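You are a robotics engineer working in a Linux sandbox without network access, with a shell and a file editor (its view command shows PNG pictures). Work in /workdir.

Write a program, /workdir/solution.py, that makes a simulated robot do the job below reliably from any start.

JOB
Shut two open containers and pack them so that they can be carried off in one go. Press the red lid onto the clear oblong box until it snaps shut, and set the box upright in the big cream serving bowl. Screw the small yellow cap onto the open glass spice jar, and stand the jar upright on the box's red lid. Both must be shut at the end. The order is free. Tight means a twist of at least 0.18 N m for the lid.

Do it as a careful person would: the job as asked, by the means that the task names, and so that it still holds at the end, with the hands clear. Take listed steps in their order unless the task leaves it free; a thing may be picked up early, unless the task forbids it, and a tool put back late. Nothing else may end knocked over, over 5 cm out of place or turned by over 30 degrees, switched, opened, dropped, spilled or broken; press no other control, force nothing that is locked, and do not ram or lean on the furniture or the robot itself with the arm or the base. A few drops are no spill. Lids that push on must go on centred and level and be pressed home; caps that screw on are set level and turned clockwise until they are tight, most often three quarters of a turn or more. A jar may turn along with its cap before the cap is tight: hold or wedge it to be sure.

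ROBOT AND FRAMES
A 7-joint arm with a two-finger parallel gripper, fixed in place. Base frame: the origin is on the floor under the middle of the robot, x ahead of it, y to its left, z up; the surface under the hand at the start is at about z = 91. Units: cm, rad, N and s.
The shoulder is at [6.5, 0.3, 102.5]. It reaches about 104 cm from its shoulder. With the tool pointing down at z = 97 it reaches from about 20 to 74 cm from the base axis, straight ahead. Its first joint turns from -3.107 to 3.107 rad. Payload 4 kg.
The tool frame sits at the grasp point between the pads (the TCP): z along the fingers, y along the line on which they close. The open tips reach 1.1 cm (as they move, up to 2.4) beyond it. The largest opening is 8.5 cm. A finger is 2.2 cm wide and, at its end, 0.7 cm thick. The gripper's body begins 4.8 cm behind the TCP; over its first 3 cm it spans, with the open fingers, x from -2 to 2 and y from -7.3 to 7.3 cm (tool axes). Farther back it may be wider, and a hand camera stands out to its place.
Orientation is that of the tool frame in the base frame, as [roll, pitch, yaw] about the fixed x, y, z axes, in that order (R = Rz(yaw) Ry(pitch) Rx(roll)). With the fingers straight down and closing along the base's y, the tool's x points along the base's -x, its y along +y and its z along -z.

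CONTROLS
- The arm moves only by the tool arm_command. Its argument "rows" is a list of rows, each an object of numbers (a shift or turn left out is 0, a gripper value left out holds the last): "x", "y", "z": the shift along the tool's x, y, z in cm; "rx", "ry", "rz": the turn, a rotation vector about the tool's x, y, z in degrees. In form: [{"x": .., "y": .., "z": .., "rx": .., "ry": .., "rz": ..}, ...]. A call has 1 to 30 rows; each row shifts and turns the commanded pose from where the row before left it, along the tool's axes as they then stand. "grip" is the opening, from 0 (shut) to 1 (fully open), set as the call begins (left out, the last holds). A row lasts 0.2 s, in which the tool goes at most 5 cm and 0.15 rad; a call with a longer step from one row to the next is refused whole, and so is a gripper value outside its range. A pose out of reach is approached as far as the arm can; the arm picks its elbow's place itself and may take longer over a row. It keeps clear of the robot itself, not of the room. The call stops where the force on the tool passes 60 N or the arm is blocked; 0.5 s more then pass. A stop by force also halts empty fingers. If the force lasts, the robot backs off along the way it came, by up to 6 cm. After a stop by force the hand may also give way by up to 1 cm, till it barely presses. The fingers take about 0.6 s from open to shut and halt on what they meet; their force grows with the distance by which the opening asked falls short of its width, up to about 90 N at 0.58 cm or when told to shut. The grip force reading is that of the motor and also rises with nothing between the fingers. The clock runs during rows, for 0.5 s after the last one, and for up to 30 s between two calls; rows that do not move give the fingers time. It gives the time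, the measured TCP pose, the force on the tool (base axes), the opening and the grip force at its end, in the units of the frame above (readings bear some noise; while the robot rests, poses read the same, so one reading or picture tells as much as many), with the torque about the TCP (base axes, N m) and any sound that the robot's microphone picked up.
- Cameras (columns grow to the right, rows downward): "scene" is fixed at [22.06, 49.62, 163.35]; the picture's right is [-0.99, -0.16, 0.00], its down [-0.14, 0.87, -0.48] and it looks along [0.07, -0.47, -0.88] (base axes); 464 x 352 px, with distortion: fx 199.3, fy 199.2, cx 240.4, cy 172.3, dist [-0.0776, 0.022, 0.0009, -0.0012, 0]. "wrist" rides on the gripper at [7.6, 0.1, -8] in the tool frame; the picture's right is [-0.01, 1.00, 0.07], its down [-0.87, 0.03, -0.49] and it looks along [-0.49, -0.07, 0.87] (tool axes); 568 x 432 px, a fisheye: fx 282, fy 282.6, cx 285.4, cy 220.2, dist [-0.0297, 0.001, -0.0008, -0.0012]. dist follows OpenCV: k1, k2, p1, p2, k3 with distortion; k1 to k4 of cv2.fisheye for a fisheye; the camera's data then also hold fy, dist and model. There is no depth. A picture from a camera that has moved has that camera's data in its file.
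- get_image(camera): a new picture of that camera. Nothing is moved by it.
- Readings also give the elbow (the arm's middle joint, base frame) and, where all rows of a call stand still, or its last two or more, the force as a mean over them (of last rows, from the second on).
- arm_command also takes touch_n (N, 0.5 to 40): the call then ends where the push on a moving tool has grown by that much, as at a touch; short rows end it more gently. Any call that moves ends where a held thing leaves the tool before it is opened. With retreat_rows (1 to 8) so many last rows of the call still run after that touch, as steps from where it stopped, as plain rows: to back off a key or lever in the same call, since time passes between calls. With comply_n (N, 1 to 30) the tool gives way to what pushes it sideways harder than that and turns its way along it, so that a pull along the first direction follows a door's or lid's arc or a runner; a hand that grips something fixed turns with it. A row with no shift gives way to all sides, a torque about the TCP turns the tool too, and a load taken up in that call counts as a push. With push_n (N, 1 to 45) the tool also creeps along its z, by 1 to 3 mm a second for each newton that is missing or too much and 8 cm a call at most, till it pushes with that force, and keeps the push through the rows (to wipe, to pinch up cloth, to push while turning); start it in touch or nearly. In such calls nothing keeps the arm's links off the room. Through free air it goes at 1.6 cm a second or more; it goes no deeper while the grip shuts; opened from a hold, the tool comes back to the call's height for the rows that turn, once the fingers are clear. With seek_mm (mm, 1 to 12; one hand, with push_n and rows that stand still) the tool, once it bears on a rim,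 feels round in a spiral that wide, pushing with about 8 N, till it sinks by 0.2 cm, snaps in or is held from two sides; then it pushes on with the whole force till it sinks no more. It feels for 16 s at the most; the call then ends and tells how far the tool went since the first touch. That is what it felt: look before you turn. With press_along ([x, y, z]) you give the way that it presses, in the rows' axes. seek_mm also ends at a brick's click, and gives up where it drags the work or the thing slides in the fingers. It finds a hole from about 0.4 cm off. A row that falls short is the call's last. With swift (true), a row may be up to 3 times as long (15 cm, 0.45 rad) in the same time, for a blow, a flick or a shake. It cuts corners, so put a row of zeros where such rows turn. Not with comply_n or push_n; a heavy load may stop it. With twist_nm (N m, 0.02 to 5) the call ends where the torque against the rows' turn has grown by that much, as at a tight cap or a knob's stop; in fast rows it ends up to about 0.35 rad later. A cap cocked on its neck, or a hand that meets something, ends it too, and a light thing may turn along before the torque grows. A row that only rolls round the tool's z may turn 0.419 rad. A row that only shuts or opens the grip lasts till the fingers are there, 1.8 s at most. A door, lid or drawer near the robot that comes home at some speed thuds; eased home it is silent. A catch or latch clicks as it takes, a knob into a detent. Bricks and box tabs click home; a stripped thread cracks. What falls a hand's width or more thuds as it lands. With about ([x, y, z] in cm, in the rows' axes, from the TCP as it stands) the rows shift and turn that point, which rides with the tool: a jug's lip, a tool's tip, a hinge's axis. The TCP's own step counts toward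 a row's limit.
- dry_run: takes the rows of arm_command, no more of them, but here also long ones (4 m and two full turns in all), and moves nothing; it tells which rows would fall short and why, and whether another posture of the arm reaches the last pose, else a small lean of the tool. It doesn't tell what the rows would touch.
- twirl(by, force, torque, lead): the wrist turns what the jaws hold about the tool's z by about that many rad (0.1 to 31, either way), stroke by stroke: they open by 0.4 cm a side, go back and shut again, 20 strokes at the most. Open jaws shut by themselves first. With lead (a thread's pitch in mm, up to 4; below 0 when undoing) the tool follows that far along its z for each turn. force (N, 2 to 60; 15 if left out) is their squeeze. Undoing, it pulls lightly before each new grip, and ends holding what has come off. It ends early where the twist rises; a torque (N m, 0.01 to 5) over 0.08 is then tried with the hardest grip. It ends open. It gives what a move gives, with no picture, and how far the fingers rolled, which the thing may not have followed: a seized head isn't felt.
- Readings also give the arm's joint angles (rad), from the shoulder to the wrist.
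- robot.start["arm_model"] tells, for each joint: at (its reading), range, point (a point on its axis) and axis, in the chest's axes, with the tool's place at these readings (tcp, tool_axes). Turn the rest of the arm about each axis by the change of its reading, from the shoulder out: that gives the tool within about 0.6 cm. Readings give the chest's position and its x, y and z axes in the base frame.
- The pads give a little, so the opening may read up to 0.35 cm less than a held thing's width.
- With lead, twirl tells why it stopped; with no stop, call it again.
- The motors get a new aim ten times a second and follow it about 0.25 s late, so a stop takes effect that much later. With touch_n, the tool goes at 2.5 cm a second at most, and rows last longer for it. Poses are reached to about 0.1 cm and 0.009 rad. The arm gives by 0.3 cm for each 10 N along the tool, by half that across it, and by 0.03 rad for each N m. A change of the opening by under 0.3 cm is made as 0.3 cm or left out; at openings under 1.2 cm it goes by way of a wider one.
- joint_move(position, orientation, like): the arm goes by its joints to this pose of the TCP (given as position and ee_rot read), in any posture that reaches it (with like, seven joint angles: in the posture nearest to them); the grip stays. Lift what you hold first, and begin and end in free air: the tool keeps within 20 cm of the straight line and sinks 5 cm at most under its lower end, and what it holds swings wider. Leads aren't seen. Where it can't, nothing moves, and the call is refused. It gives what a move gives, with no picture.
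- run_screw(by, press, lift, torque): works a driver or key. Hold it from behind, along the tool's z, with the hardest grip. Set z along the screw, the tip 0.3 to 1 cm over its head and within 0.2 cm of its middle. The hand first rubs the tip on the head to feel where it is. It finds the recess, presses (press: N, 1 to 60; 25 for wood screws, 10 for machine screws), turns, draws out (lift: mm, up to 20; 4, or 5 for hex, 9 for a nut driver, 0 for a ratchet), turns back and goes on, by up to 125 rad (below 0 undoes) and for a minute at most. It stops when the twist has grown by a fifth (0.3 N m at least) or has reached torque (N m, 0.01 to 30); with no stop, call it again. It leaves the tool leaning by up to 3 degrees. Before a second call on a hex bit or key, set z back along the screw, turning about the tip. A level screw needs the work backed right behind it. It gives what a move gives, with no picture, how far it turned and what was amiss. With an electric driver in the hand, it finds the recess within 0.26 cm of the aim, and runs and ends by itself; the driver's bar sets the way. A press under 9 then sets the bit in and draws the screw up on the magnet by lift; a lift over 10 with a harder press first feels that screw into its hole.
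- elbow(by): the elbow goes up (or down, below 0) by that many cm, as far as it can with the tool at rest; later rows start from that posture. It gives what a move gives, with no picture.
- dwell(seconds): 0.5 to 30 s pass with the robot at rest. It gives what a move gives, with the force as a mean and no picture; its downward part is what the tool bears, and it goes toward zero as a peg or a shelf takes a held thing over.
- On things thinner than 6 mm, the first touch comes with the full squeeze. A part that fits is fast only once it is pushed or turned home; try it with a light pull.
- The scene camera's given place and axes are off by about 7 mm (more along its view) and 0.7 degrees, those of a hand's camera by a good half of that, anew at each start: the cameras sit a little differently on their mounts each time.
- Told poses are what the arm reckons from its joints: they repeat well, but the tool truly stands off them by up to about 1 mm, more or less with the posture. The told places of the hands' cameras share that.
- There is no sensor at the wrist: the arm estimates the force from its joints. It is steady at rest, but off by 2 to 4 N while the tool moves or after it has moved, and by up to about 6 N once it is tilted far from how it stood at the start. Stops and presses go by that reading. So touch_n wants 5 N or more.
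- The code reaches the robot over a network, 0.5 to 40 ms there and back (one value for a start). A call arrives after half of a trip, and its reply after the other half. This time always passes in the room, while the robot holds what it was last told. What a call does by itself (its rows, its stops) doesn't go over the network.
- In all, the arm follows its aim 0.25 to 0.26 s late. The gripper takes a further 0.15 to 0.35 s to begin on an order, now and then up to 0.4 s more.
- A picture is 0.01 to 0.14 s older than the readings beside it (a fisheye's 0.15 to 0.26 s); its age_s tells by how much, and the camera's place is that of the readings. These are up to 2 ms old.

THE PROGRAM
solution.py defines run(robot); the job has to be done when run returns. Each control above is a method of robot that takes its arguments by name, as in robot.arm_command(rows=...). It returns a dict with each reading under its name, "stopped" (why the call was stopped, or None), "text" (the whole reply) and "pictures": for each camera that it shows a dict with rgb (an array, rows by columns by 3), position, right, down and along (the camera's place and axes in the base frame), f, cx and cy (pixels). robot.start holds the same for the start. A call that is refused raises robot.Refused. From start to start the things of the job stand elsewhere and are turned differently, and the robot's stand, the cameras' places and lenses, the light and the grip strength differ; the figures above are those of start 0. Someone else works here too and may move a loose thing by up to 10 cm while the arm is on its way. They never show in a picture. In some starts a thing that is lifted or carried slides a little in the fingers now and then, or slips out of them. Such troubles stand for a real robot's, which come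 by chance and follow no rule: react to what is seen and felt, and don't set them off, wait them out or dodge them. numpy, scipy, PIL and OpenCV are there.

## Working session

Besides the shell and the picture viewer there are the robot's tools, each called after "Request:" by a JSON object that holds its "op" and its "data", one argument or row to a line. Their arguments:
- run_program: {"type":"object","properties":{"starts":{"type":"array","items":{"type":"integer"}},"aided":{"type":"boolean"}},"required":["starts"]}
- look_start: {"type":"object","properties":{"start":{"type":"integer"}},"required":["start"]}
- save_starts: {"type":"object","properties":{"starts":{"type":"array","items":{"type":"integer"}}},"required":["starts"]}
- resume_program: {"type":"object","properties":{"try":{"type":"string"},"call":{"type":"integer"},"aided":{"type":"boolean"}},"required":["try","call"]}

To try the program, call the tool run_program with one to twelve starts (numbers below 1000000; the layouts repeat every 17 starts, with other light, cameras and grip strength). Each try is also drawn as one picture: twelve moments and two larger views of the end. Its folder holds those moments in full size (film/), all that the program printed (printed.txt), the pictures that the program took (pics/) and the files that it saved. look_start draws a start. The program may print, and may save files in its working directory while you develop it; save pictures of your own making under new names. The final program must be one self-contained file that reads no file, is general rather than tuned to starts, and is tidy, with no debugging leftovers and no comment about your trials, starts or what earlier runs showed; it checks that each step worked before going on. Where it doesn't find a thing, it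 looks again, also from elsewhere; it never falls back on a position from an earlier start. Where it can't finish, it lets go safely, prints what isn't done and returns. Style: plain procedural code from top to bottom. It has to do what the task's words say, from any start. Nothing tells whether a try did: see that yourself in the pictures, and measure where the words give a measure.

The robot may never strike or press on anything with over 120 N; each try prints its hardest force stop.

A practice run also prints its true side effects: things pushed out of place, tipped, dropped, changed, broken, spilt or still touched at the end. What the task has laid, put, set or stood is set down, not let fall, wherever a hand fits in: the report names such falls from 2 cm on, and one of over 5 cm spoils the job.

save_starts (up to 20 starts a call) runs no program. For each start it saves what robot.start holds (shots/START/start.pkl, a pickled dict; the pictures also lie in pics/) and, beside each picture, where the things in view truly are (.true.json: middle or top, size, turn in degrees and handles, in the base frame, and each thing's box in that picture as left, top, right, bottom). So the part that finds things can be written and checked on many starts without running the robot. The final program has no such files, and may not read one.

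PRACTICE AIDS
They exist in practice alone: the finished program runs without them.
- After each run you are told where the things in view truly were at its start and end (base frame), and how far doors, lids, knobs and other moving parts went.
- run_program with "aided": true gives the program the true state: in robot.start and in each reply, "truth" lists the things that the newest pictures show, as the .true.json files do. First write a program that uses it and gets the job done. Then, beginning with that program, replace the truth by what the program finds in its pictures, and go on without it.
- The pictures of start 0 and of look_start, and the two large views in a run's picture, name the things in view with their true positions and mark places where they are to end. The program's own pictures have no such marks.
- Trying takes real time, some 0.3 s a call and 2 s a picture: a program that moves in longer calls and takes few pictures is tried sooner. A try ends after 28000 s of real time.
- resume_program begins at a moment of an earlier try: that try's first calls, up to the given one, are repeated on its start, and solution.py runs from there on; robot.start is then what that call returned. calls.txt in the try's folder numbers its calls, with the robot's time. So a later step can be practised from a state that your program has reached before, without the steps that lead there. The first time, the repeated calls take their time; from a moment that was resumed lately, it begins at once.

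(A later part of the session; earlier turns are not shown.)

```bash
cd /workdir && for s in 0 1 5 6; do echo == $s; grep -v survey runs/024_start$s/log.txt | cut -c1-210 | head -22; done; echo == 4;  head -12 runs/024_start4/log.txt | cut -c1-200
```

```text
== 0
 #10 spot r2.5 score 0.99 share 0.99 lid [49.62 41.09 93.87] err [-0.07 -0.15  0.17 -0.25] [-0.66  0.22  0.01 -0.  ] tilt 0
 #12 spot r2.5 score 0.34 share 0.82 box [70.86  5.98 97.14] err [-0.11  0.06  0.14 -0.72] [ 0.    0.   -0.06 -0.06] tilt 0
   choose lid [0.2, 0.2, 0.8, 0.8, 0.8, 0.8]
 #13 spot r3 score 0.61 share 1.00 lid [49.72 41.12 93.69] err [-0.01 -0.23 -0.01 -0.44] [-0.68  0.28  0.11  0.06] tilt 0
  touch t 78.0 [49.75 41.16  4.52] F [2.3, -0.8, 0.2] Mz -0.1 w 0.0 q7 23 ('lid', [49.5, 41.2, 92.8], -108.0, 0) stopped in row 30: the force on the tool chan
  pinched t 85.7 [45.71 42.49  4.57] F [2.6, -1.3, 1.0] Mz -0.26 w 1.2 q7 19 ('lid', [49.7, 41.2, 92.8], -108.0, 0) 
   SLID lid [ 0.04 -0.22  1.  ] tilt 0 t 88.8 w 0.0
   !! t 88.8 ['stopped in row 1: the held thing left the tool; the commanded pose is now the measured one']
TROUBLE stopped in row 1: the held thing left the tool; the commanded pose is now the measured one
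  trouble t 88.8 [45.69 42.51  5.72] F [1.5, -0.2, -0.5] Mz -0.21 w 0.0 q7 19 ('lid', [49.5, 41.3, 92.8], -108.0, 0) stopped in row 1: the held thing left the too
  after t 91.3 [45.69 42.51  5.71] F [1.5, -0.2, -0.6] Mz -0.21 w 0.0 q7 19 ('lid', [49.5, 41.3, 92.8], -108.0, 0) 
== 1
 #10 spot r2.5 score 1.00 share 1.00 lid [48.81 18.61 93.27] err [ 0.01 -0.01 -0.23 -0.34] [-0.37  0.01  0.02 -0.01] tilt 0
 #12 spot r2.5 score 0.65 share 0.89 box [46.87 -0.76 96.54] err [ 0.05 -0.01 -0.36 -0.33] [ 0.    0.   -0.01 -0.02] tilt 0
   choose lid [0.2, 0.3, 0.9, 0.9, 0.8, 0.9]
 #13 spot r3 score 0.59 share 0.65 lid [50.2  16.39 93.25] err [-2.62  0.06 -0.25 -0.39] [ 0.01 -0.3  -0.    0.  ] tilt 0
CHECK FAILED lid truly unmoved
TROUBLE the lid has moved
  trouble t 66.4 [48.77 18.64  7.05] F [-1.2, -2.3, 2.6] Mz 0.11 w 0.0 q7 -69 ('lid', [48.8, 18.6, 92.7], -56.0, 0) 
 #15 spot r2.5 score 0.99 share 1.00 lid [48.81 18.6  93.31] err [-0.01 -0.01 -0.19 -0.39] [-0.58 -0.18  0.01 -0.02] tilt 0
 #17 spot r2.5 score 0.64 share 0.89 box [46.88 -0.77 96.54] err [ 0.04 -0.01 -0.36 -0.34] [ 0.    0.   -0.02 -0.02] tilt 0
   choose lid [0.2, 0.3, 0.9, 0.9, 0.8, 0.9]
 #18 spot r3 score 0.59 share 0.65 lid [50.23 16.38 93.25] err [-2.64  0.03 -0.25 -0.41] [-0.01 -0.24 -0.    0.  ] tilt 0
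CHECK FAILED lid truly unmoved
TROUBLE the lid has moved
  trouble t 87.8 [48.79 18.55  7.15] F [-1.2, -1.9, 2.1] Mz 0.13 w 0.0 q7 -72 ('lid', [48.8, 18.6, 92.7], -56.0, 0) 
 #20 spot r2.5 score 0.99 share 1.00 lid [48.81 18.58 93.28] err [-0.02  0.   -0.22 -0.42] [-0.67 -0.2   0.01 -0.01] tilt 0
 #22 spot r2.5 score 0.63 share 0.89 box [46.88 -0.76 96.54] err [ 0.04 -0.01 -0.36 -0.31] [ 0.    0.   -0.02 -0.02] tilt 0
   choose lid [0.2, 0.3, 0.9, 0.9, 0.8, 0.9]
 #23 spot r3 score 0.59 share 0.65 lid [50.21 16.36 93.21] err [-2.65  0.07 -0.29 -0.41] [-0.01 -0.2  -0.    0.  ] tilt 0
CHECK FAILED lid truly unmoved
TROUBLE the lid has moved
  trouble t 109.3 [48.81 18.58  7.13] F [0.2, -0.2, 1.2] Mz 0.07 w 0.0 q7 -76 ('lid', [48.8, 18.6, 92.7], -56.0, 0) 
== 5
 #10 spot r2.5 score 0.99 share 1.00 lid [51.01 25.78 94.31] err [ 0.07 -0.04 -0.19 -0.11] [-0.36 -0.33 -0.01 -0.04] tilt 0
 #12 spot r2.5 score 0.60 share 0.99 box [54.7   5.6  97.42] err [-0.14 -0.02 -0.38 -0.06] [0.   0.   0.1  0.04] tilt 0
   choose lid [0.2, 0.2, 0.8, 0.8, 0.8, 0.8]
 #13 spot r3 score 0.57 share 0.50 lid [50.   28.39 94.13] err [ 2.86 -0.17 -0.37 -0.16] [ 0.02  0.36 -0.   -0.  ] tilt 0
CHECK FAILED lid truly unmoved
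TROUBLE the lid has moved
  trouble t 68.0 [50.94 25.78  7.23] F [1.5, 0.7, 2.4] Mz 0.07 w 0.0 q7 66 ('lid', [51.0, 25.7, 93.6], -66.0, 0) 
 #15 spot r2.5 score 0.98 share 1.00 lid [50.98 25.82 94.4 ] err [ 0.12 -0.03 -0.1  -0.09] [-0.67  0.07 -0.04 -0.05] tilt 0
 #17 spot r2.5 score 0.62 share 0.81 box [54.69  5.62 97.42] err [-0.14 -0.   -0.38  0.18] [0.  0.  0.1 0. ] tilt 0
   choose lid [0.2, 0.2, 0.8, 0.8, 0.8, 0.8]
 #18 spot r3 score 0.58 share 1.00 lid [51.16 25.63 94.16] err [-0.12 -0.12 -0.34 -0.14] [-0.58 -0.4   0.15  0.02] tilt 0
  touch t 97.2 [51.12 25.72  5.21] F [-1.1, 1.6, 1.8] Mz 0.03 w 0.0 q7 68 ('lid', [51.0, 25.7, 93.6], -66.0, 0) stopped in row 24: the force on the tool chan
TROUBLE the fingers missed the lid
  trouble t 107.0 [47.18 23.84  5.27] F [-0.5, 0.8, 1.8] Mz -0.07 w 0.0 q7 66 ('lid', [50.7, 25.7, 94.1], -65.0, 13) 
 #20 spot r2.5 score 0.97 share 1.00 lid [51.17 25.97 94.39] err [ 0.03 -0.09 -0.11 -0.16] [-0.63 -0.21 -0.04 -0.05] tilt 0
 #22 spot r2.5 score 0.62 share 1.00 box [54.68  5.6  97.42] err [-0.15 -0.01 -0.38 -0.07] [0.   0.   0.1  0.04] tilt 0
   choose lid [0.2, 0.2, 0.8, 0.8, 0.8, 0.8]
 #23 spot r3 score 0.58 share 1.00 lid [51.31 25.84 94.12] err [-0.15 -0.17 -0.38  0.29] [-0.52 -0.12  0.15  0.05] tilt 0
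  touch t 135.9 [51.31 25.87  5.24] F [0.8, 1.1, 2.4] Mz -0.18 w 0.0 q7 70 ('lid', [51.1, 25.9, 93.6], -65.0, 0) stopped in row 22: the force on the tool chan
  pinched t 142.5 [47.43 24.15  5.3 ] F [2.6, 2.7, 2.4] Mz -0.2 w 1.2 q7 69 ('lid', [51.3, 26.0, 93.6], -65.0, 0) 
   SLID lid [0.13 2.54 7.56] tilt 0 t 144.8 w 0.0
   !! t 144.8 ['stopped in row 5: the held thing left the tool; the commanded pose is now the measured one']
== 6
 #10 spot r2.5 score 0.99 share 1.00 lid [59.45 26.03 93.13] err [ 0.14 -0.04  0.23 -0.21] [-0.15 -0.48  0.04  0.01] tilt 0
 #12 spot r2.5 score 0.59 share 0.99 box [60.07 -0.51 96.64] err [ 0.09  0.04  0.44 -0.26] [ 0.    0.   -0.12 -0.02] tilt 0
   choose lid [0.3, 0.3, 0.9, 0.9, 0.9, 0.9]
 #13 spot r3 score 0.61 share 0.64 lid [60.9  23.84 93.19] err [-2.49  0.02  0.29 -0.31] [ 0.01 -0.09 -0.    0.01] tilt 0
CHECK FAILED lid truly unmoved
TROUBLE the lid has moved
  trouble t 70.0 [59.47 26.08  6.91] F [-1.3, -0.6, -0.6] Mz 0.17 w 0.0 q7 -84 ('lid', [59.5, 25.9, 92.0], -55.0, 0) 
 #15 spot r2.5 score 1.00 share 1.00 lid [59.45 26.02 93.21] err [ 0.13 -0.03  0.31 -0.26] [-0.62 -0.47  0.03 -0.01] tilt 0
 #17 spot r2.5 score 0.53 share 1.00 box [60.08 -0.54 96.64] err [ 0.05  0.03  0.44 -0.19] [ 0.    0.   -0.1  -0.02] tilt 0
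   choose lid [0.3, 0.3, 0.9, 0.9, 0.9, 0.9]
 #18 spot r3 score 0.60 share 1.00 lid [59.29 26.05 93.1 ] err [ 0.24  0.08  0.2  -0.31] [-1.4   0.14  0.13  0.05] tilt 0
  touch t 100.8 [59.37 26.12  4.34] F [-1.8, 0.4, 0.7] Mz 0.33 w 0.0 q7 -83 ('lid', [59.5, 25.9, 92.0], -55.0, 0) stopped in row 30: the force on the tool chan
  pinched t 107.2 [55.84 23.63  4.4 ] F [-2.2, -1.6, -1.1] Mz 0.21 w 1.2 q7 -83 ('lid', [59.4, 25.9, 92.0], -55.0, 0) 
   MOVED jar [47.3, 7.7, 95.2] 43.0 -> [45.7, 7.9, 95.2] 43.0 0 t 113.7 tcp [ 60.16   2.82 103.69]
   SLID lid [ 0.04 -5.74  6.98] tilt 113 t 113.7 w 0.0
   !! t 113.7 ['stopped in row 25: the held thing left the tool; the commanded pose is now the measured one']
TROUBLE stopped in row 25: the held thing left the tool; the commanded pose is now the measured one
  trouble t 113.7 [60.16  2.82 13.41] F [-0.9, -3.4, -2.1] Mz 0.05 w 0.0 q7 55 ('box', [60.1, -0.6, 93.2], 87.0, 0) stopped in row 25: the held thing left the to
  after t 116.2 [60.16  2.83 13.42] F [-0.8, -3.2, -2.4] Mz -0.02 w 0.0 q7 54 ('box', [60.1, -0.6, 93.2], 87.0, 0) 
== 4
 #8 survey lid [42.73 30.09 93.94] err [ 0.09 -0.01  0.54 -0.37] [ 0.    0.   -0.02 -0.  ] tilt 0
 #8 survey cap [ 50.73 -14.07  93.06] err [-0.07  0.03  0.46 -0.  ] [ 0.    0.   -0.03 -0.05] tilt 0
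 #8 survey bowl [ 47.3  -40.3  101.16] err [-0.3   0.1   0.36  0.  ] [ 0.    0.    0.01 -0.14] tilt 0
 #8 survey box [44.4  24.   97.31] err [29.21  9.95  0.51 11.  ] [0. 0. 0. 0.] tilt 0
 #8 survey jar [ 70.    -6.   101.26] err [-0.2  -0.1   0.46 -0.  ] [0. 0. 0. 0.] tilt 0
 #10 spot r2.5 score 0.95 share 1.00 lid [42.75 30.05 93.78] err [ 0.06 -0.04  0.38 -0.03] [0.66 0.37 0.05 0.02] tilt 0
 #12 spot r2.5 score 0.20 share 0.31 box [43.09 22.87 97.31] err [26.13 15.94  0.51  1.61] [ 0.    0.    0.21 -0.  ] tilt 0
 #12 spot r13 score 0.27 share 0.53 box [35.11 19.7  97.31] err [22.27 25.03  0.51 -0.84] [ 0.    0.   -0.01 -0.13] tilt 0
 #14 spot r2.5 score 0.16 share 0.41 box [37.09 21.23 97.31] err [ -3.04  32.98   0.51 -52.03] [ 0.    0.   -0.04  0.01] tilt 0
 #14 spot r13 score 0.23 share 0.52 box [37.52 26.29 97.31] err [ 25.68 -26.15   0.51  82.75] [ 0.    0.   -0.04 -0.14] tilt 0
 #24 spot r2.5 score 0.21 share 0.33 box [43.4  22.48 97.31] err [25.08 16.65  0.51 -0.66] [ 0.    0.   -0.21 -0.15] tilt 0
 #24 spot r13 score 0.24 share 0.45 box [35.92 19.15 97.31] err [19.43 26.09  0.51 -6.04] [ 0.    0.    0.01 -0.05] tilt 0
```

```bash
cd /workdir && ls && wc -l src/*.py && cat dev/build.sh && cat dev/hook.py
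```

```text
__pycache__
dev
pics
runs
shots
solution.py
src
start0
  132 src/1_head.py
  278 src/2_vision.py
  166 src/3_motion.py
  134 src/4_look.py
  367 src/5_job.py
 1077 total
#!/bin/sh
cd /workdir
if [ "$1" = final ]; then cat src/*.py | grep -v '#D$' > solution.py; else cat src/*.py dev/hook.py $2 > solution.py; fi
python -m py_compile solution.py && wc -l solution.py


import pickle, time, sys, io
np.set_printoptions(precision=2, suppress=True, linewidth=220)
DEV = {"truth": {}, "pics": [], "reply": None}
DEV_NAMES = {"food box": "box", "cumin jar": "jar", "serving bowl": "bowl"}

def dev_truth(reply):
    for t in reply.get("truth") or []:
        if "centre" not in t or "size" not in t: continue
        n = t["name"]
        if n == "lid": n = "lid" if max(t["size"]) > 8 else "cap"
        n = DEV_NAMES.get(n, n)
        old = DEV["truth"].get(n)
        if old and (n in SHAPE or n in ("salt shaker", "pepper mill")) and apart(np.array(old["centre"]), np.array(t["centre"])) > 1.6 and arm.get("held") not in (n, {"box": "lid", "jar": "cap"}.get(n, "")):
            print("   MOVED", n, old["centre"], old["yaw"], "->", t["centre"], t["yaw"], t["tilt"], "t", DEV["reply"]["t"], "tcp", arm["tcp"])
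        if n == arm.get("held"):
            off = (np.array(t["centre"]) - arm["tcp"]) @ arm["tool"]
            if DEV.get("off") is not None and np.linalg.norm(off - DEV["off"]) > 0.22: print("   SLID", n, off - DEV["off"], "tilt", t["tilt"], "t", DEV["reply"]["t"], "w", arm["width"])
            DEV["off"] = off
        if not arm.get("held"): DEV["off"] = None
        DEV["truth"][n] = t

def dev_reply(reply):
    DEV["reply"] = reply
    dev_truth(reply)
    e = dev_extra(reply)
    if any("touch" not in x and "asked" not in x for x in e): print("   !! t", reply["t"], e)

def dev_extra(r):
    return [l[:200] for l in r['text'].split('\n') if l.split(':')[0] not in ('t','position','ee_rot','wrist_force','moment','width','grasp_force','joint angles','elbow','chest position','chest axes',"joints allow a turn about the tool's z of") and not l.startswith(("mean", "stops so"))]

def dev_start(robot):
    DEV["out"] = sys.stdout; sys.stdout = DEV["log"] = io.StringIO()
    get = robot.get_image
    def get_image(**kw):
        r = get(**kw); dev_truth(r); return r
    robot.get_image = get_image

def dev_picture(picture, load):
    DEV["pics"].append(dict(pic=picture, p=arm["tcp"], R=arm["tool"], w=arm["width"], load=load, truth=dict(DEV["truth"]),
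                            things={k: v.copy() for k, v in things.items()}, tall=dict(tall), held=arm["held"], hold=arm.get("hold"),
                            mount=world["mount"].copy(), counter=world["counter"], t=DEV["reply"]["t"],
                            stack=[f.name for f in __import__("traceback").extract_stack()][-6:-2]))

def dev_unmoved(kind):
    t = DEV["truth"].get(kind)
    return t is not None and apart(np.array(t["centre"]), things[kind]) < 0.7

def dev_pose(tag, kind, pose):
    t = DEV["truth"].get(kind)
    if t is None: print(" #%d" % len(DEV["pics"]), tag, kind, pose); return
    print(" #%d" % len(DEV["pics"]), tag, kind, pose[:3], "err", np.r_[(pose[:3] - [*t["centre"][:2], t["foot_top_z"][1]]) @ turned(UP, pose[3]), wrap(pose[3] - t["yaw"], 180) * (kind in ("lid", "box"))], pose[4:], "tilt", t["tilt"])

def dev_fit(stage):
    T = DEV["truth"]
    if "lid" in T and "box" in T:
        print("   stage", stage, (np.array(T["lid"]["centre"]) - [*T["box"]["centre"][:2], T["box"]["foot_top_z"][1] - 0.84]) @ axes_of(things["box"]), wrap(T["lid"]["yaw"] - T["box"]["yaw"], 180), T["lid"]["tilt"], "box", T["box"]["centre"], T["box"]["tilt"], arm["width"])

def dev_state(tag):
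    r = DEV["reply"]
    near = [(k, t["centre"], t["yaw"], t["tilt"]) for k, t in DEV["truth"].items() if k in SHAPE and apart(np.array(t["centre"]), arm["tcp"]) < 9]
    print(" ", tag, "t", r["t"], arm["tcp"] - [0, 0, world["counter"]], "F", r["wrist_force"], "Mz", r["moment"][2], "w", r["width"], "q7 %.0f" % arm["roll"], *near, (r["stopped"] or "")[:45])

def dev_end():
    pickle.dump(DEV["pics"], open("views.pkl", "wb"))
    sys.stdout = DEV["out"]; text = DEV["log"].getvalue(); open("log.txt", "w").write(text)
    print("\n".join(l[:150] for l in text.split("\n") if any(k in l for k in ("TROUBLE", "MOVED", "SLID", "CHECK", "DONE", "one"))))
    print("end t", DEV["reply"]["t"], "pictures", len(DEV["pics"]), "cpu %.0f" % time.process_time())
```

```bash
cd /workdir && cat src/1_head.py src/2_vision.py
```

```text
"""Shut the food box and the spice jar, then stack bowl, box and jar.

Lengths are in cm and angles in degrees.
A thing's pose is [x, y, z of its top, yaw, roll, pitch, extra half length, extra half width].
A hand pose is the pair (TCP, tool axes); a hold is such a pair in the held thing's own axes.
Once shut, the box goes by its lid and the jar by its cap, which are easier to see.
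"""
import cv2
import numpy as np
from scipy.optimize import least_squares
from scipy.spatial.transform import Rotation
from scipy.stats import theilslopes

UP = np.array([0.0, 0.0, 1.0])
SHOULDER = np.array([6.5, 0.3, 102.5])
UPPER_ARM, FOREARM, HAND = 42.1, 31.4, 31.0
FULL_OPENING = 8.5

# Outlines as half length, half width and corner radius; heights of the tops over the counter.
SHAPE = {"lid": (8.42, 4.86, 2.95), "box": (7.85, 4.22, 2.35), "cap": (1.85, 1.85, 1.85),
         "jar": (1.6, 1.6, 1.6), "bowl": (12.4, 12.4, 12.4)}
HEIGHT = {"lid": 2.68, "box": 6.05, "cap": 1.8, "jar": 10.0, "bowl": 9.9}
SHUT_BOX, SHUT_JAR = 6.76, 10.35
BOX_IN_BOWL = 2.35          # how high over the counter the bowl's wall bears the box
SKIRT, TAB = 1.68, 1.0      # depth of the lid's skirt, and of its two end tabs below that
RIM, RECESS = 1.2, 0.37     # width of the lid's raised rim, and depth of the flat inside it
FLANGE = 0.45               # how far the box's bright flange lies under its top
SPICE_LEVEL = 6.5           # where the spice shows above the jar's label
TALLEST = 19                # clutter is mapped up to this height

arm = {}       # the newest readings, and what the hand holds
things = {}    # each thing's pose
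tall = {}      # each thing's present height from foot to top
world = {}     # the counter's height and edge, the clutter on it, and the camera's mount


class Trouble(Exception):
    """A step did not work."""


# ---------------------------------------------------------------- geometry

def turned(axis, angle):
    return Rotation.from_rotvec(np.asarray(axis, float) * np.radians(angle)).as_matrix()


def heading(angle):
    return np.array([np.cos(np.radians(angle)), np.sin(np.radians(angle)), 0.0])


def bearing(vector):
    return np.degrees(np.arctan2(vector[1], vector[0]))


def wrap(angle, period=360.0):
    return (angle + period / 2) % period - period / 2


def apart(a, b):
    """The level distance between places."""
    return np.linalg.norm(a[..., :2] - b[..., :2], axis=-1)


def upright(place, top, yaw=0.0):
    return np.r_[place[:2], top, yaw, 0, 0, 0, 0]


def axes_of(pose):
    return Rotation.from_euler("xyz", [pose[4], pose[5], pose[3]], degrees=True).as_matrix()


def pointing(yaw, lean=0.0):
    """Tool axes with the camera towards yaw and the fingers down, or leaning that way."""
    return turned(UP, yaw) @ turned((0, 1, 0), -lean) @ np.diag([1.0, -1.0, -1.0])


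def hand_on(pose, hold, lift=0.0):
    """Where the hand is when it has this hold on a thing at this pose."""
    axes = axes_of(pose)
    return pose[:3] + axes @ hold[0] + lift * UP, axes @ hold[1]


def hold_of(pose):
    """The hold that the hand, as it stands, has on a thing at this pose."""
    axes = axes_of(pose)
    return (arm["tcp"] - pose[:3]) @ axes, axes.T @ arm["tool"]


def held_pose(tcp, tool):
    """Where the held thing is when the hand is here."""
    axes = tool @ arm["hold"][1].T
    roll, pitch, yaw = Rotation.from_matrix(axes).as_euler("xyz", degrees=True)
    return np.r_[tcp - axes @ arm["hold"][0], yaw, roll, pitch, things[arm["held"]][6:]]


def tip_reach(width):
    """How far the finger tips stand beyond the TCP at this opening."""
    return np.sqrt(5.75 ** 2 - (width / 2 - 0.55) ** 2) - 3.38


def ring(kind, count=72):
    """Evenly spaced points and outward normals of a thing's outline, in its own axes."""
    a, b, r = SHAPE[kind]
    angle = np.radians(np.arange(0.25, 361, 0.5))
    normal = np.c_[np.cos(angle), np.sin(angle)]
    dense = np.sign(normal) * [a - r, b - r] + r * normal
    run = np.r_[0, np.cumsum(np.linalg.norm(np.diff(dense, axis=0), axis=1))]
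    at = np.linspace(0, run[720], count, endpoint=False)
    x, y, nx, ny = (np.interp(at, run, column) for column in np.c_[dense, normal].T)
    return np.c_[x, y, 0 * x], np.c_[nx, ny, 0 * x]


def shell(kind, pose):
    """Points all over a thing's outer wall."""
    points, normals = ring(kind, 12 if kind in ("cap", "jar") else 48)
    flare = {"bowl": 0.1, "lid": 0.1, "jar": 0.55}.get(kind, 0.3)
    taper = {"bowl": 7.0, "box": 1.2, "lid": 0.2 * tall[kind]}.get(kind, 0.0)
    rings = [points + (flare - taper * share ** 3) * normals - share * tall[kind] * UP
             for share in np.linspace(0, 1, 6)]
    return pose[:3] + np.vstack(rings) @ axes_of(pose).T


def outside_of(kind, pose, points):
    """How far points lie outside a thing's outline, seen from above."""
    a, b, r = SHAPE[kind]
    over = np.abs((points - pose[:3]) @ turned(UP, pose[3]))[..., :2] - [a - r, b - r]
    return np.linalg.norm(np.maximum(over, 0), axis=-1) + np.minimum(over.max(-1), 0) - r


def from_edge(points):
    """How far points lie behind the counter's front edge."""
    return points[..., 0] - np.polyval(world["edge"], points[..., 1])

# ---------------------------------------------------------------- pictures

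def camera_of(view, mount=None):
    """The hand camera's place and axes, corrected for how it truly sits on its bracket."""
    mount = world["mount"] if mount is None else mount
    eye = view["eye"] + view["tool"] @ mount[:3]
    return eye, turned(mount[3:], 1.0) @ view["axes"]


def project(view, points, mount=None):
    eye, axes = camera_of(view, mount)
    q = (points - eye) @ axes.T
    radius = np.hypot(q[..., 0], q[..., 1]) + 1e-9
    angle = np.arctan2(radius, q[..., 2])
    bent = angle * np.polyval(np.r_[view["dist"][3::-1], 1.0], np.minimum(angle, 1.4) ** 2)
    return view["middle"] + view["focal"] * q[..., :2] * (bent / radius)[..., None]


def sample(image, pixels):
    return cv2.remap(image, pixels.astype(np.float32), None, cv2.INTER_LINEAR)


def grown(mask, radius):
    disc = cv2.getStructuringElement(cv2.MORPH_ELLIPSE, (2 * radius + 1, 2 * radius + 1))
    return cv2.dilate(mask.astype(np.uint8), disc) > 0


def open_sight(view, tcp, width, load):
    """1 where the picture shows the room; 0 on the hand, on its load and outside the lens circle."""
    rows, columns = view["grey"].shape
    hidden = np.ones((rows, columns), np.uint8)
    cv2.circle(hidden, tuple(int(c) for c in view["middle"]), int(0.49 * columns), 0, -1)
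    hidden[[0, -1]] = hidden[:, [0, -1]] = 1
    half, tip = width / 2, tip_reach(width)
    finger = [(1.1, half, tip), (1.1, half + 0.8, tip), (1.1, half + 1.7, tip - 1.5),
              (1.1, half, tip - 4), (1.1, half + 1.9, tip - 4)]
    links = [(1.9, half + 0.2, tip - 3.8), (1.9, half + 3.4, tip - 3.8), (1.9, 0.9, -7), (1.9, 7.4, -7)]
    for part in (finger, links):
        for side in (1, -1):
            corners = np.array([(face * x, side * y, z) for x, y, z in part for face in (1, -1)])
            between = (corners[:, None] + corners[None]).reshape(-1, 3) / 2
            pixels = project(view, tcp + between @ view["tool"].T)
            cv2.fillConvexPoly(hidden, cv2.convexHull(pixels.astype(np.int32)), 1)
    if load is not None:
        cv2.fillConvexPoly(hidden, cv2.convexHull(project(view, load).astype(np.int32)), 1)
    return (~grown(hidden, 7)).astype(np.float32)


def make_view(picture, tcp, tool, width, load=None):
    rgb = cv2.GaussianBlur(picture["rgb"].astype(np.float32), (0, 0), 0.8) + 8
    red, green, blue = cv2.split(np.log(rgb))
    view = {"eye": np.array(picture["position"], float), "tool": tool,
            "axes": np.array([picture["right"], picture["down"], picture["along"]], float),
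            "focal": np.array([picture["f"], picture.get("fy", picture["f"])]),
            "middle": np.array([picture["cx"], picture["cy"]]), "dist": np.array(picture["dist"], float),
            "colour": np.log(rgb), "grey": (red + green + blue) / 3,
            "red": red - green - 0.5 * np.maximum(green - blue, 0)}
    view["open"] = open_sight(view, tcp, width, load)
    plain = (view["open"] > 0) & (view["red"] < 0.3)
    lit = plain & (view["grey"] >= np.percentile(view["grey"][plain], 55))
    view["counter"] = counter = np.median(view["colour"][lit], axis=0)
    view["warm"] = red - green - np.median((red - green)[lit])
    view["yellow"] = green - blue - np.median((green - blue)[lit])
    r, g, b = cv2.split(np.exp(view["colour"] - counter))
    view["lid"], view["cap"] = r - g, g - b
    return view


# ---------------------------------------------------------------- finding things

def evidence(kind, view, pixels, cell):
    """What speaks for a thing on a level grid, and how much each cell of this view counts."""
    weight = sample(view["open"], pixels)
    if kind == "lid":
        return np.clip((sample(view["red"], pixels) - 0.25) / 0.2, 0, 1)[..., None], weight
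    if kind in ("cap", "jar"):
        yellow, warm = sample(view["yellow"], pixels), sample(view["warm"], pixels)
        if kind == "cap":
            return np.clip((yellow - 0.45) / 0.25, 0, 1)[..., None], weight
        return (np.clip((yellow - 0.08) / 0.15, 0, 1) * (warm > 0) * (warm < yellow + 0.05))[..., None], weight
    weight *= sample((~grown(view["red"] > 0.4, 6)).astype(np.float32), pixels)
    grey = cv2.GaussianBlur(sample(view["grey"], pixels), (0, 0), 0.16 / cell if kind == "box" else 0.7)
    if kind == "box":
        lines = -np.dstack([cv2.Sobel(grey, -1, i, j) for i, j in ((2, 0), (1, 1), (0, 2))])
        return lines / (np.linalg.norm(lines, axis=2, keepdims=True) + 0.04), weight
    gx, gy = cv2.Sobel(grey, -1, 1, 0), cv2.Sobel(grey, -1, 0, 1)
    edges = np.dstack([gx * gx - gy * gy, 2 * gx * gy, gy * gy - gx * gx])
    return edges / (gx * gx + gy * gy + 0.01)[..., None], weight


def stencils(kind, yaw, cell):
    """The patterns that a thing's sides leave in its evidence; a perfect match scores 1."""
    a, b, r = SHAPE["cap" if kind == "jar" else kind]
    reach = int((np.hypot(a - r, b - r) + r + 2.6) / cell)
    x, y = np.meshgrid(*[np.arange(-reach, reach + 1) * cell] * 2)
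    c, s, _ = heading(yaw)
    x, y = c * x + s * y, c * y - s * x
    u, v = np.abs(x) - (a - r), np.abs(y) - (b - r)
    outside = np.hypot(np.maximum(u, 0), np.maximum(v, 0)) + np.minimum(np.maximum(u, v), 0) - r
    if kind in ("box", "bowl"):
        ny, nx = np.gradient(outside, cell)
        band = np.exp(-0.5 * (outside / (0.6 * cell)) ** 2)
        sides = [band * ((u > v) == end) * ((x if end else y) * sign > 0) for end in (0, 1) for sign in (1, -1)]
        return [np.dstack([nx * nx, 2 * nx * ny, ny * ny]) * (side / side.sum())[..., None]
                for side in (sides if kind == "box" else [band])]
    inner, outer = outside < 0, (outside > 1.2) & (outside < 2.4)
    return [(inner / inner.sum() - outer / outer.sum())[..., None]]


def search(kind, views, low, high, top, skip=()):
    """The best match for a thing between two corners: its rough pose and its score."""
    cell = {"box": 0.2, "lid": 0.4, "bowl": 0.4}.get(kind, 0.25)
    level = top - {"box": FLANGE, "lid": 0.7, "cap": 0.6, "jar": HEIGHT["jar"] - SPICE_LEVEL}.get(kind, 0)
    border = len(stencils(kind, 0, cell)[0]) // 2
    xs, ys = (np.arange(low[i] - border * cell, high[i] + border * cell, cell) for i in (0, 1))
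    grid = np.dstack(np.meshgrid(xs, ys, [level]))
    total, count = 0, 0
    for view in views:
        found, weight = evidence(kind, view, project(view, grid), cell)
        ray = view["eye"] - grid
        weight = weight * (ray[..., 2] / np.linalg.norm(ray, axis=2)) ** 2
        total, count = total + found * weight[..., None], count + weight[..., None]
    mean = (total / np.maximum(count, 0.3)).astype(np.float32)
    if kind == "box":
        mean /= np.sqrt(cv2.GaussianBlur((mean ** 2).sum(2), (0, 0), 1.5 / cell))[..., None] * 2 + 0.2
    if kind in ("box", "bowl"):
        mean[count[..., 0] == 0] = 0.2, 0, 0.2
    middles = grid[border:-border, border:-border]
    allowed = np.ones(middles.shape[:2], bool)
    for place, radius in skip:
        allowed &= apart(middles, place) > radius
    best, pose = -np.inf, None
    for yaw in np.arange(0, 180, {"box": 3, "lid": 5}.get(kind, 180)):
        sides = [cv2.matchTemplate(mean, side.astype(np.float32), cv2.TM_CCORR) for side in stencils(kind, yaw, cell)]
        score = np.prod(np.maximum(sides, 0.01), axis=0) ** (1 / len(sides))
        score[~allowed] = -1
        at = np.unravel_index(np.argmax(score), score.shape)
        if score[at] > best:
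            best, pose = float(score[at]), upright(middles[at], top, yaw)
    return pose, best


def silhouette(kind, pose, eye):
    """The points of a thing that form its outline from this eye, in its own axes, and their normals."""
    points, normals = ring(kind, 32 if kind in ("cap", "jar") else 96)
    levels = {"lid": [(0.4, 0), (0.12, 0.12), (0, 0.4), (0, SKIRT)],
              "cap": [(0.1, 0), (0, 0.1), (0, HEIGHT["cap"])], "box": [(0, FLANGE)], "jar": [(0, 0.4)]}.get(kind, [(0, 0)])
    rings = [points - inset * normals - depth * UP for inset, depth in levels]
    if kind == "lid":
        tab = (np.abs(points[:, 1:2]) < 2.7)
        rings.append(np.where(tab, points + 0.05 * normals - (SKIRT + TAB) * UP, rings[-1]))
    rings = np.array(rings)
    ray = rings - (eye - pose[:3]) @ axes_of(pose)
    outermost = np.argmax((ray * normals).sum(2) / np.maximum(-ray[..., 2], 0.1), axis=0)
    return rings[outermost, np.arange(len(points))], normals


def placed(pose, points, normals):
    return pose[:3] + (points + normals * [pose[6], pose[7], 0]) @ axes_of(pose).T


def trace(kind, pose, view, span):
    """Look across the expected outline, up to span to each side, for the true one in a picture."""
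    points, normals = silhouette(kind, pose, camera_of(view)[0])
    expected = project(view, placed(pose, points, normals))
    outward = (project(view, placed(pose, points + 0.1 * normals, normals)) - expected) / 0.1
    along = project(view, placed(pose, points + 0.1 * np.cross(UP, normals), normals)) - expected
    across = along[:, ::-1] * [1, -1] / np.linalg.norm(along, axis=1, keepdims=True)
    offsets = np.arange(-span - 0.6, span + 0.61, 0.04)
    lines = expected[:, None] + offsets[None, :, None] * outward[:, None]
    image = view[{"lid": "lid", "cap": "cap", "bowl": "colour"}.get(kind, "grey")]
    spread = (-3, -2, -1, 0, 1, 2, 3) if kind in ("box", "bowl") else (-1, 0, 1)
    profile = np.mean([sample(image, lines + k * along[:, None]) for k in spread], axis=0)
    profile = cv2.GaussianBlur(profile, (21, 1), 2.2)
    slope = np.gradient(profile, 0.04, axis=1)
    if kind == "bowl":
        strength, least = np.linalg.norm(slope, axis=2), 0.2
    elif kind in ("box", "jar"):
        strength, least = np.gradient(slope, 0.04, axis=1) * (-1 if kind == "box" else 1), 0.4
    else:
        strength, least = -slope, 0.2
    near = np.exp(-0.5 * (offsets / span) ** 2) * (np.abs(offsets) <= span)
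    crest = (strength >= np.roll(strength, 1, axis=1)) & (strength >= np.roll(strength, -1, axis=1))
    peak = np.clip(np.argmax(strength * crest * near, axis=1), 1, len(offsets) - 2)
    before, at, after = (strength[np.arange(len(peak)), peak + k] for k in (-1, 0, 1))
    shift = offsets[peak] + 0.02 * (after - before) / np.maximum(2 * at - before - after, 1e-6)
    seen = expected + shift[:, None] * outward
    visible = sample(view["open"], expected[None])[0] > 0.99
    good = visible & (at > least) & (near[peak] > 0)
    good[good] &= sample(view["open"], np.clip(seen, -9, 9999)[None])[0][good] > 0.99
    return {"view": view, "points": points[good], "normals": normals[good], "seen": seen[good],
            "across": across[good], "visible": int(visible.sum())}


def misfit(traced, pose, mount=None):
    pixels = project(traced["view"], placed(pose, traced["points"], traced["normals"]), mount)
    return ((pixels - traced["seen"]) * traced["across"]).sum(1)


def facing(views, pose):
    """The views that look steeply enough on this place."""
    return [v for v in views if apart(v["eye"], pose) < 0.85 * (v["eye"][2] - pose[2])]


def fit(poses, slack, views, spans=(0.9, 0.5, 0.3), mount_slack=(0,) * 6):
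    """Fit the things' outlines, and the camera's mount if it has slack, to the pictures.

    slack tells for each figure of each pose how far it may be off; 0 keeps it fixed.
    Returns the poses, the mount and for each thing the share of its outline that matches.
    """
    kinds = list(poses)
    first = np.concatenate([world["mount"]] + [poses[kind] for kind in kinds])
    scale = np.concatenate([mount_slack] + [slack[kind] for kind in kinds]).astype(float)
    free = scale > 0

    def unpack(steps):
        full = first.copy()
        full[free] += steps * scale[free]
        return dict(zip(kinds, full[6:].reshape(-1, 8))), full[:6]

    def residuals(steps):
        now, mount = unpack(steps)
        errors = np.concatenate([[]] + [misfit(t, now[kind], mount) for kind, t in traces])
        return np.r_[np.sign(errors) * np.sqrt(np.log1p((errors / soft) ** 2)), steps]

    steps = np.zeros(free.sum())
    for span in spans:
        now, mount = unpack(steps)
        kept, world["mount"], soft = world["mount"], mount, max(0.8, 3 * span)
        traces = [(kind, trace(kind, now[kind], view, span)) for kind in kinds
                  for view in (facing(views, now[kind]) or views)]
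        world["mount"] = kept
        steps = least_squares(residuals, steps, diff_step=None, max_nfev=15).x
    now, mount = unpack(steps)
    share = {}
    for kind in kinds:
        own = [t for k, t in traces if k == kind]
        matched = sum((np.abs(misfit(t, now[kind], mount)) < 1.6).sum() for t in own)
        share[kind] = matched / max(sum(t["visible"] for t in own), 12)
    return now, mount, share


def bare_counter(view):
    """1 where the picture shows nothing but the counter, lit or in shadow."""
    change = view["colour"] - view["counter"]
    shade = change.mean(2)
    tint = np.abs(change - shade[..., None]).max(2)
    contrast = cv2.morphologyEx(view["grey"], cv2.MORPH_GRADIENT, np.ones((3, 3), np.uint8))
    smooth = ~grown((shade < -0.9) | (tint > 0.22) | (contrast > 0.12), 13)
    count, patches = cv2.connectedComponents(smooth.astype(np.uint8))
    alike = [n for n in range(1, count) if np.median((shade - 2 * tint)[patches == n]) > -0.5]
    return view["open"] * grown(np.isin(patches, alike), 12)


def map_counter(views):
    """Carve away all space through which bare counter is seen; what is left standing is clutter."""
    grid = np.dstack(np.meshgrid(np.arange(25.0, 96), np.arange(-70.0, 61), [world["counter"]]))
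    masks = [bare_counter(view) for view in views]
    layers = []
    for height in range(TALLEST):
        free, sightings = 0, 0
        for view, mask in zip(views, masks):
            pixels = project(view, grid + height * UP)
            free, sightings = free + (sample(mask, pixels) > 0.9), sightings + sample(view["open"], pixels)
        if height == 0:
            agreed = free > np.maximum(0.5 * sightings, 1)
            first = grid[np.arange(len(grid)), np.argmax(agreed, axis=1)][agreed.any(1)]
            world["edge"] = theilslopes(first[:, 0], first[:, 1], method="joint")[:2]
            world["bare"] = grid[free > 0]
            covered = (free == 0) & (sightings > 0.5) & (from_edge(grid) > 3)
            standing = grown(~grown(~covered, 1), 1)
        standing = standing & (free == 0)
        layers.append(grid[standing] + height * UP)
    clutter = np.vstack(layers[1:])
    for kind, pose in things.items():
        clutter = clutter[outside_of(kind, pose, clutter) > (3.5 if kind == "jar" else 1.5)]
    world["clutter"] = clutter
```

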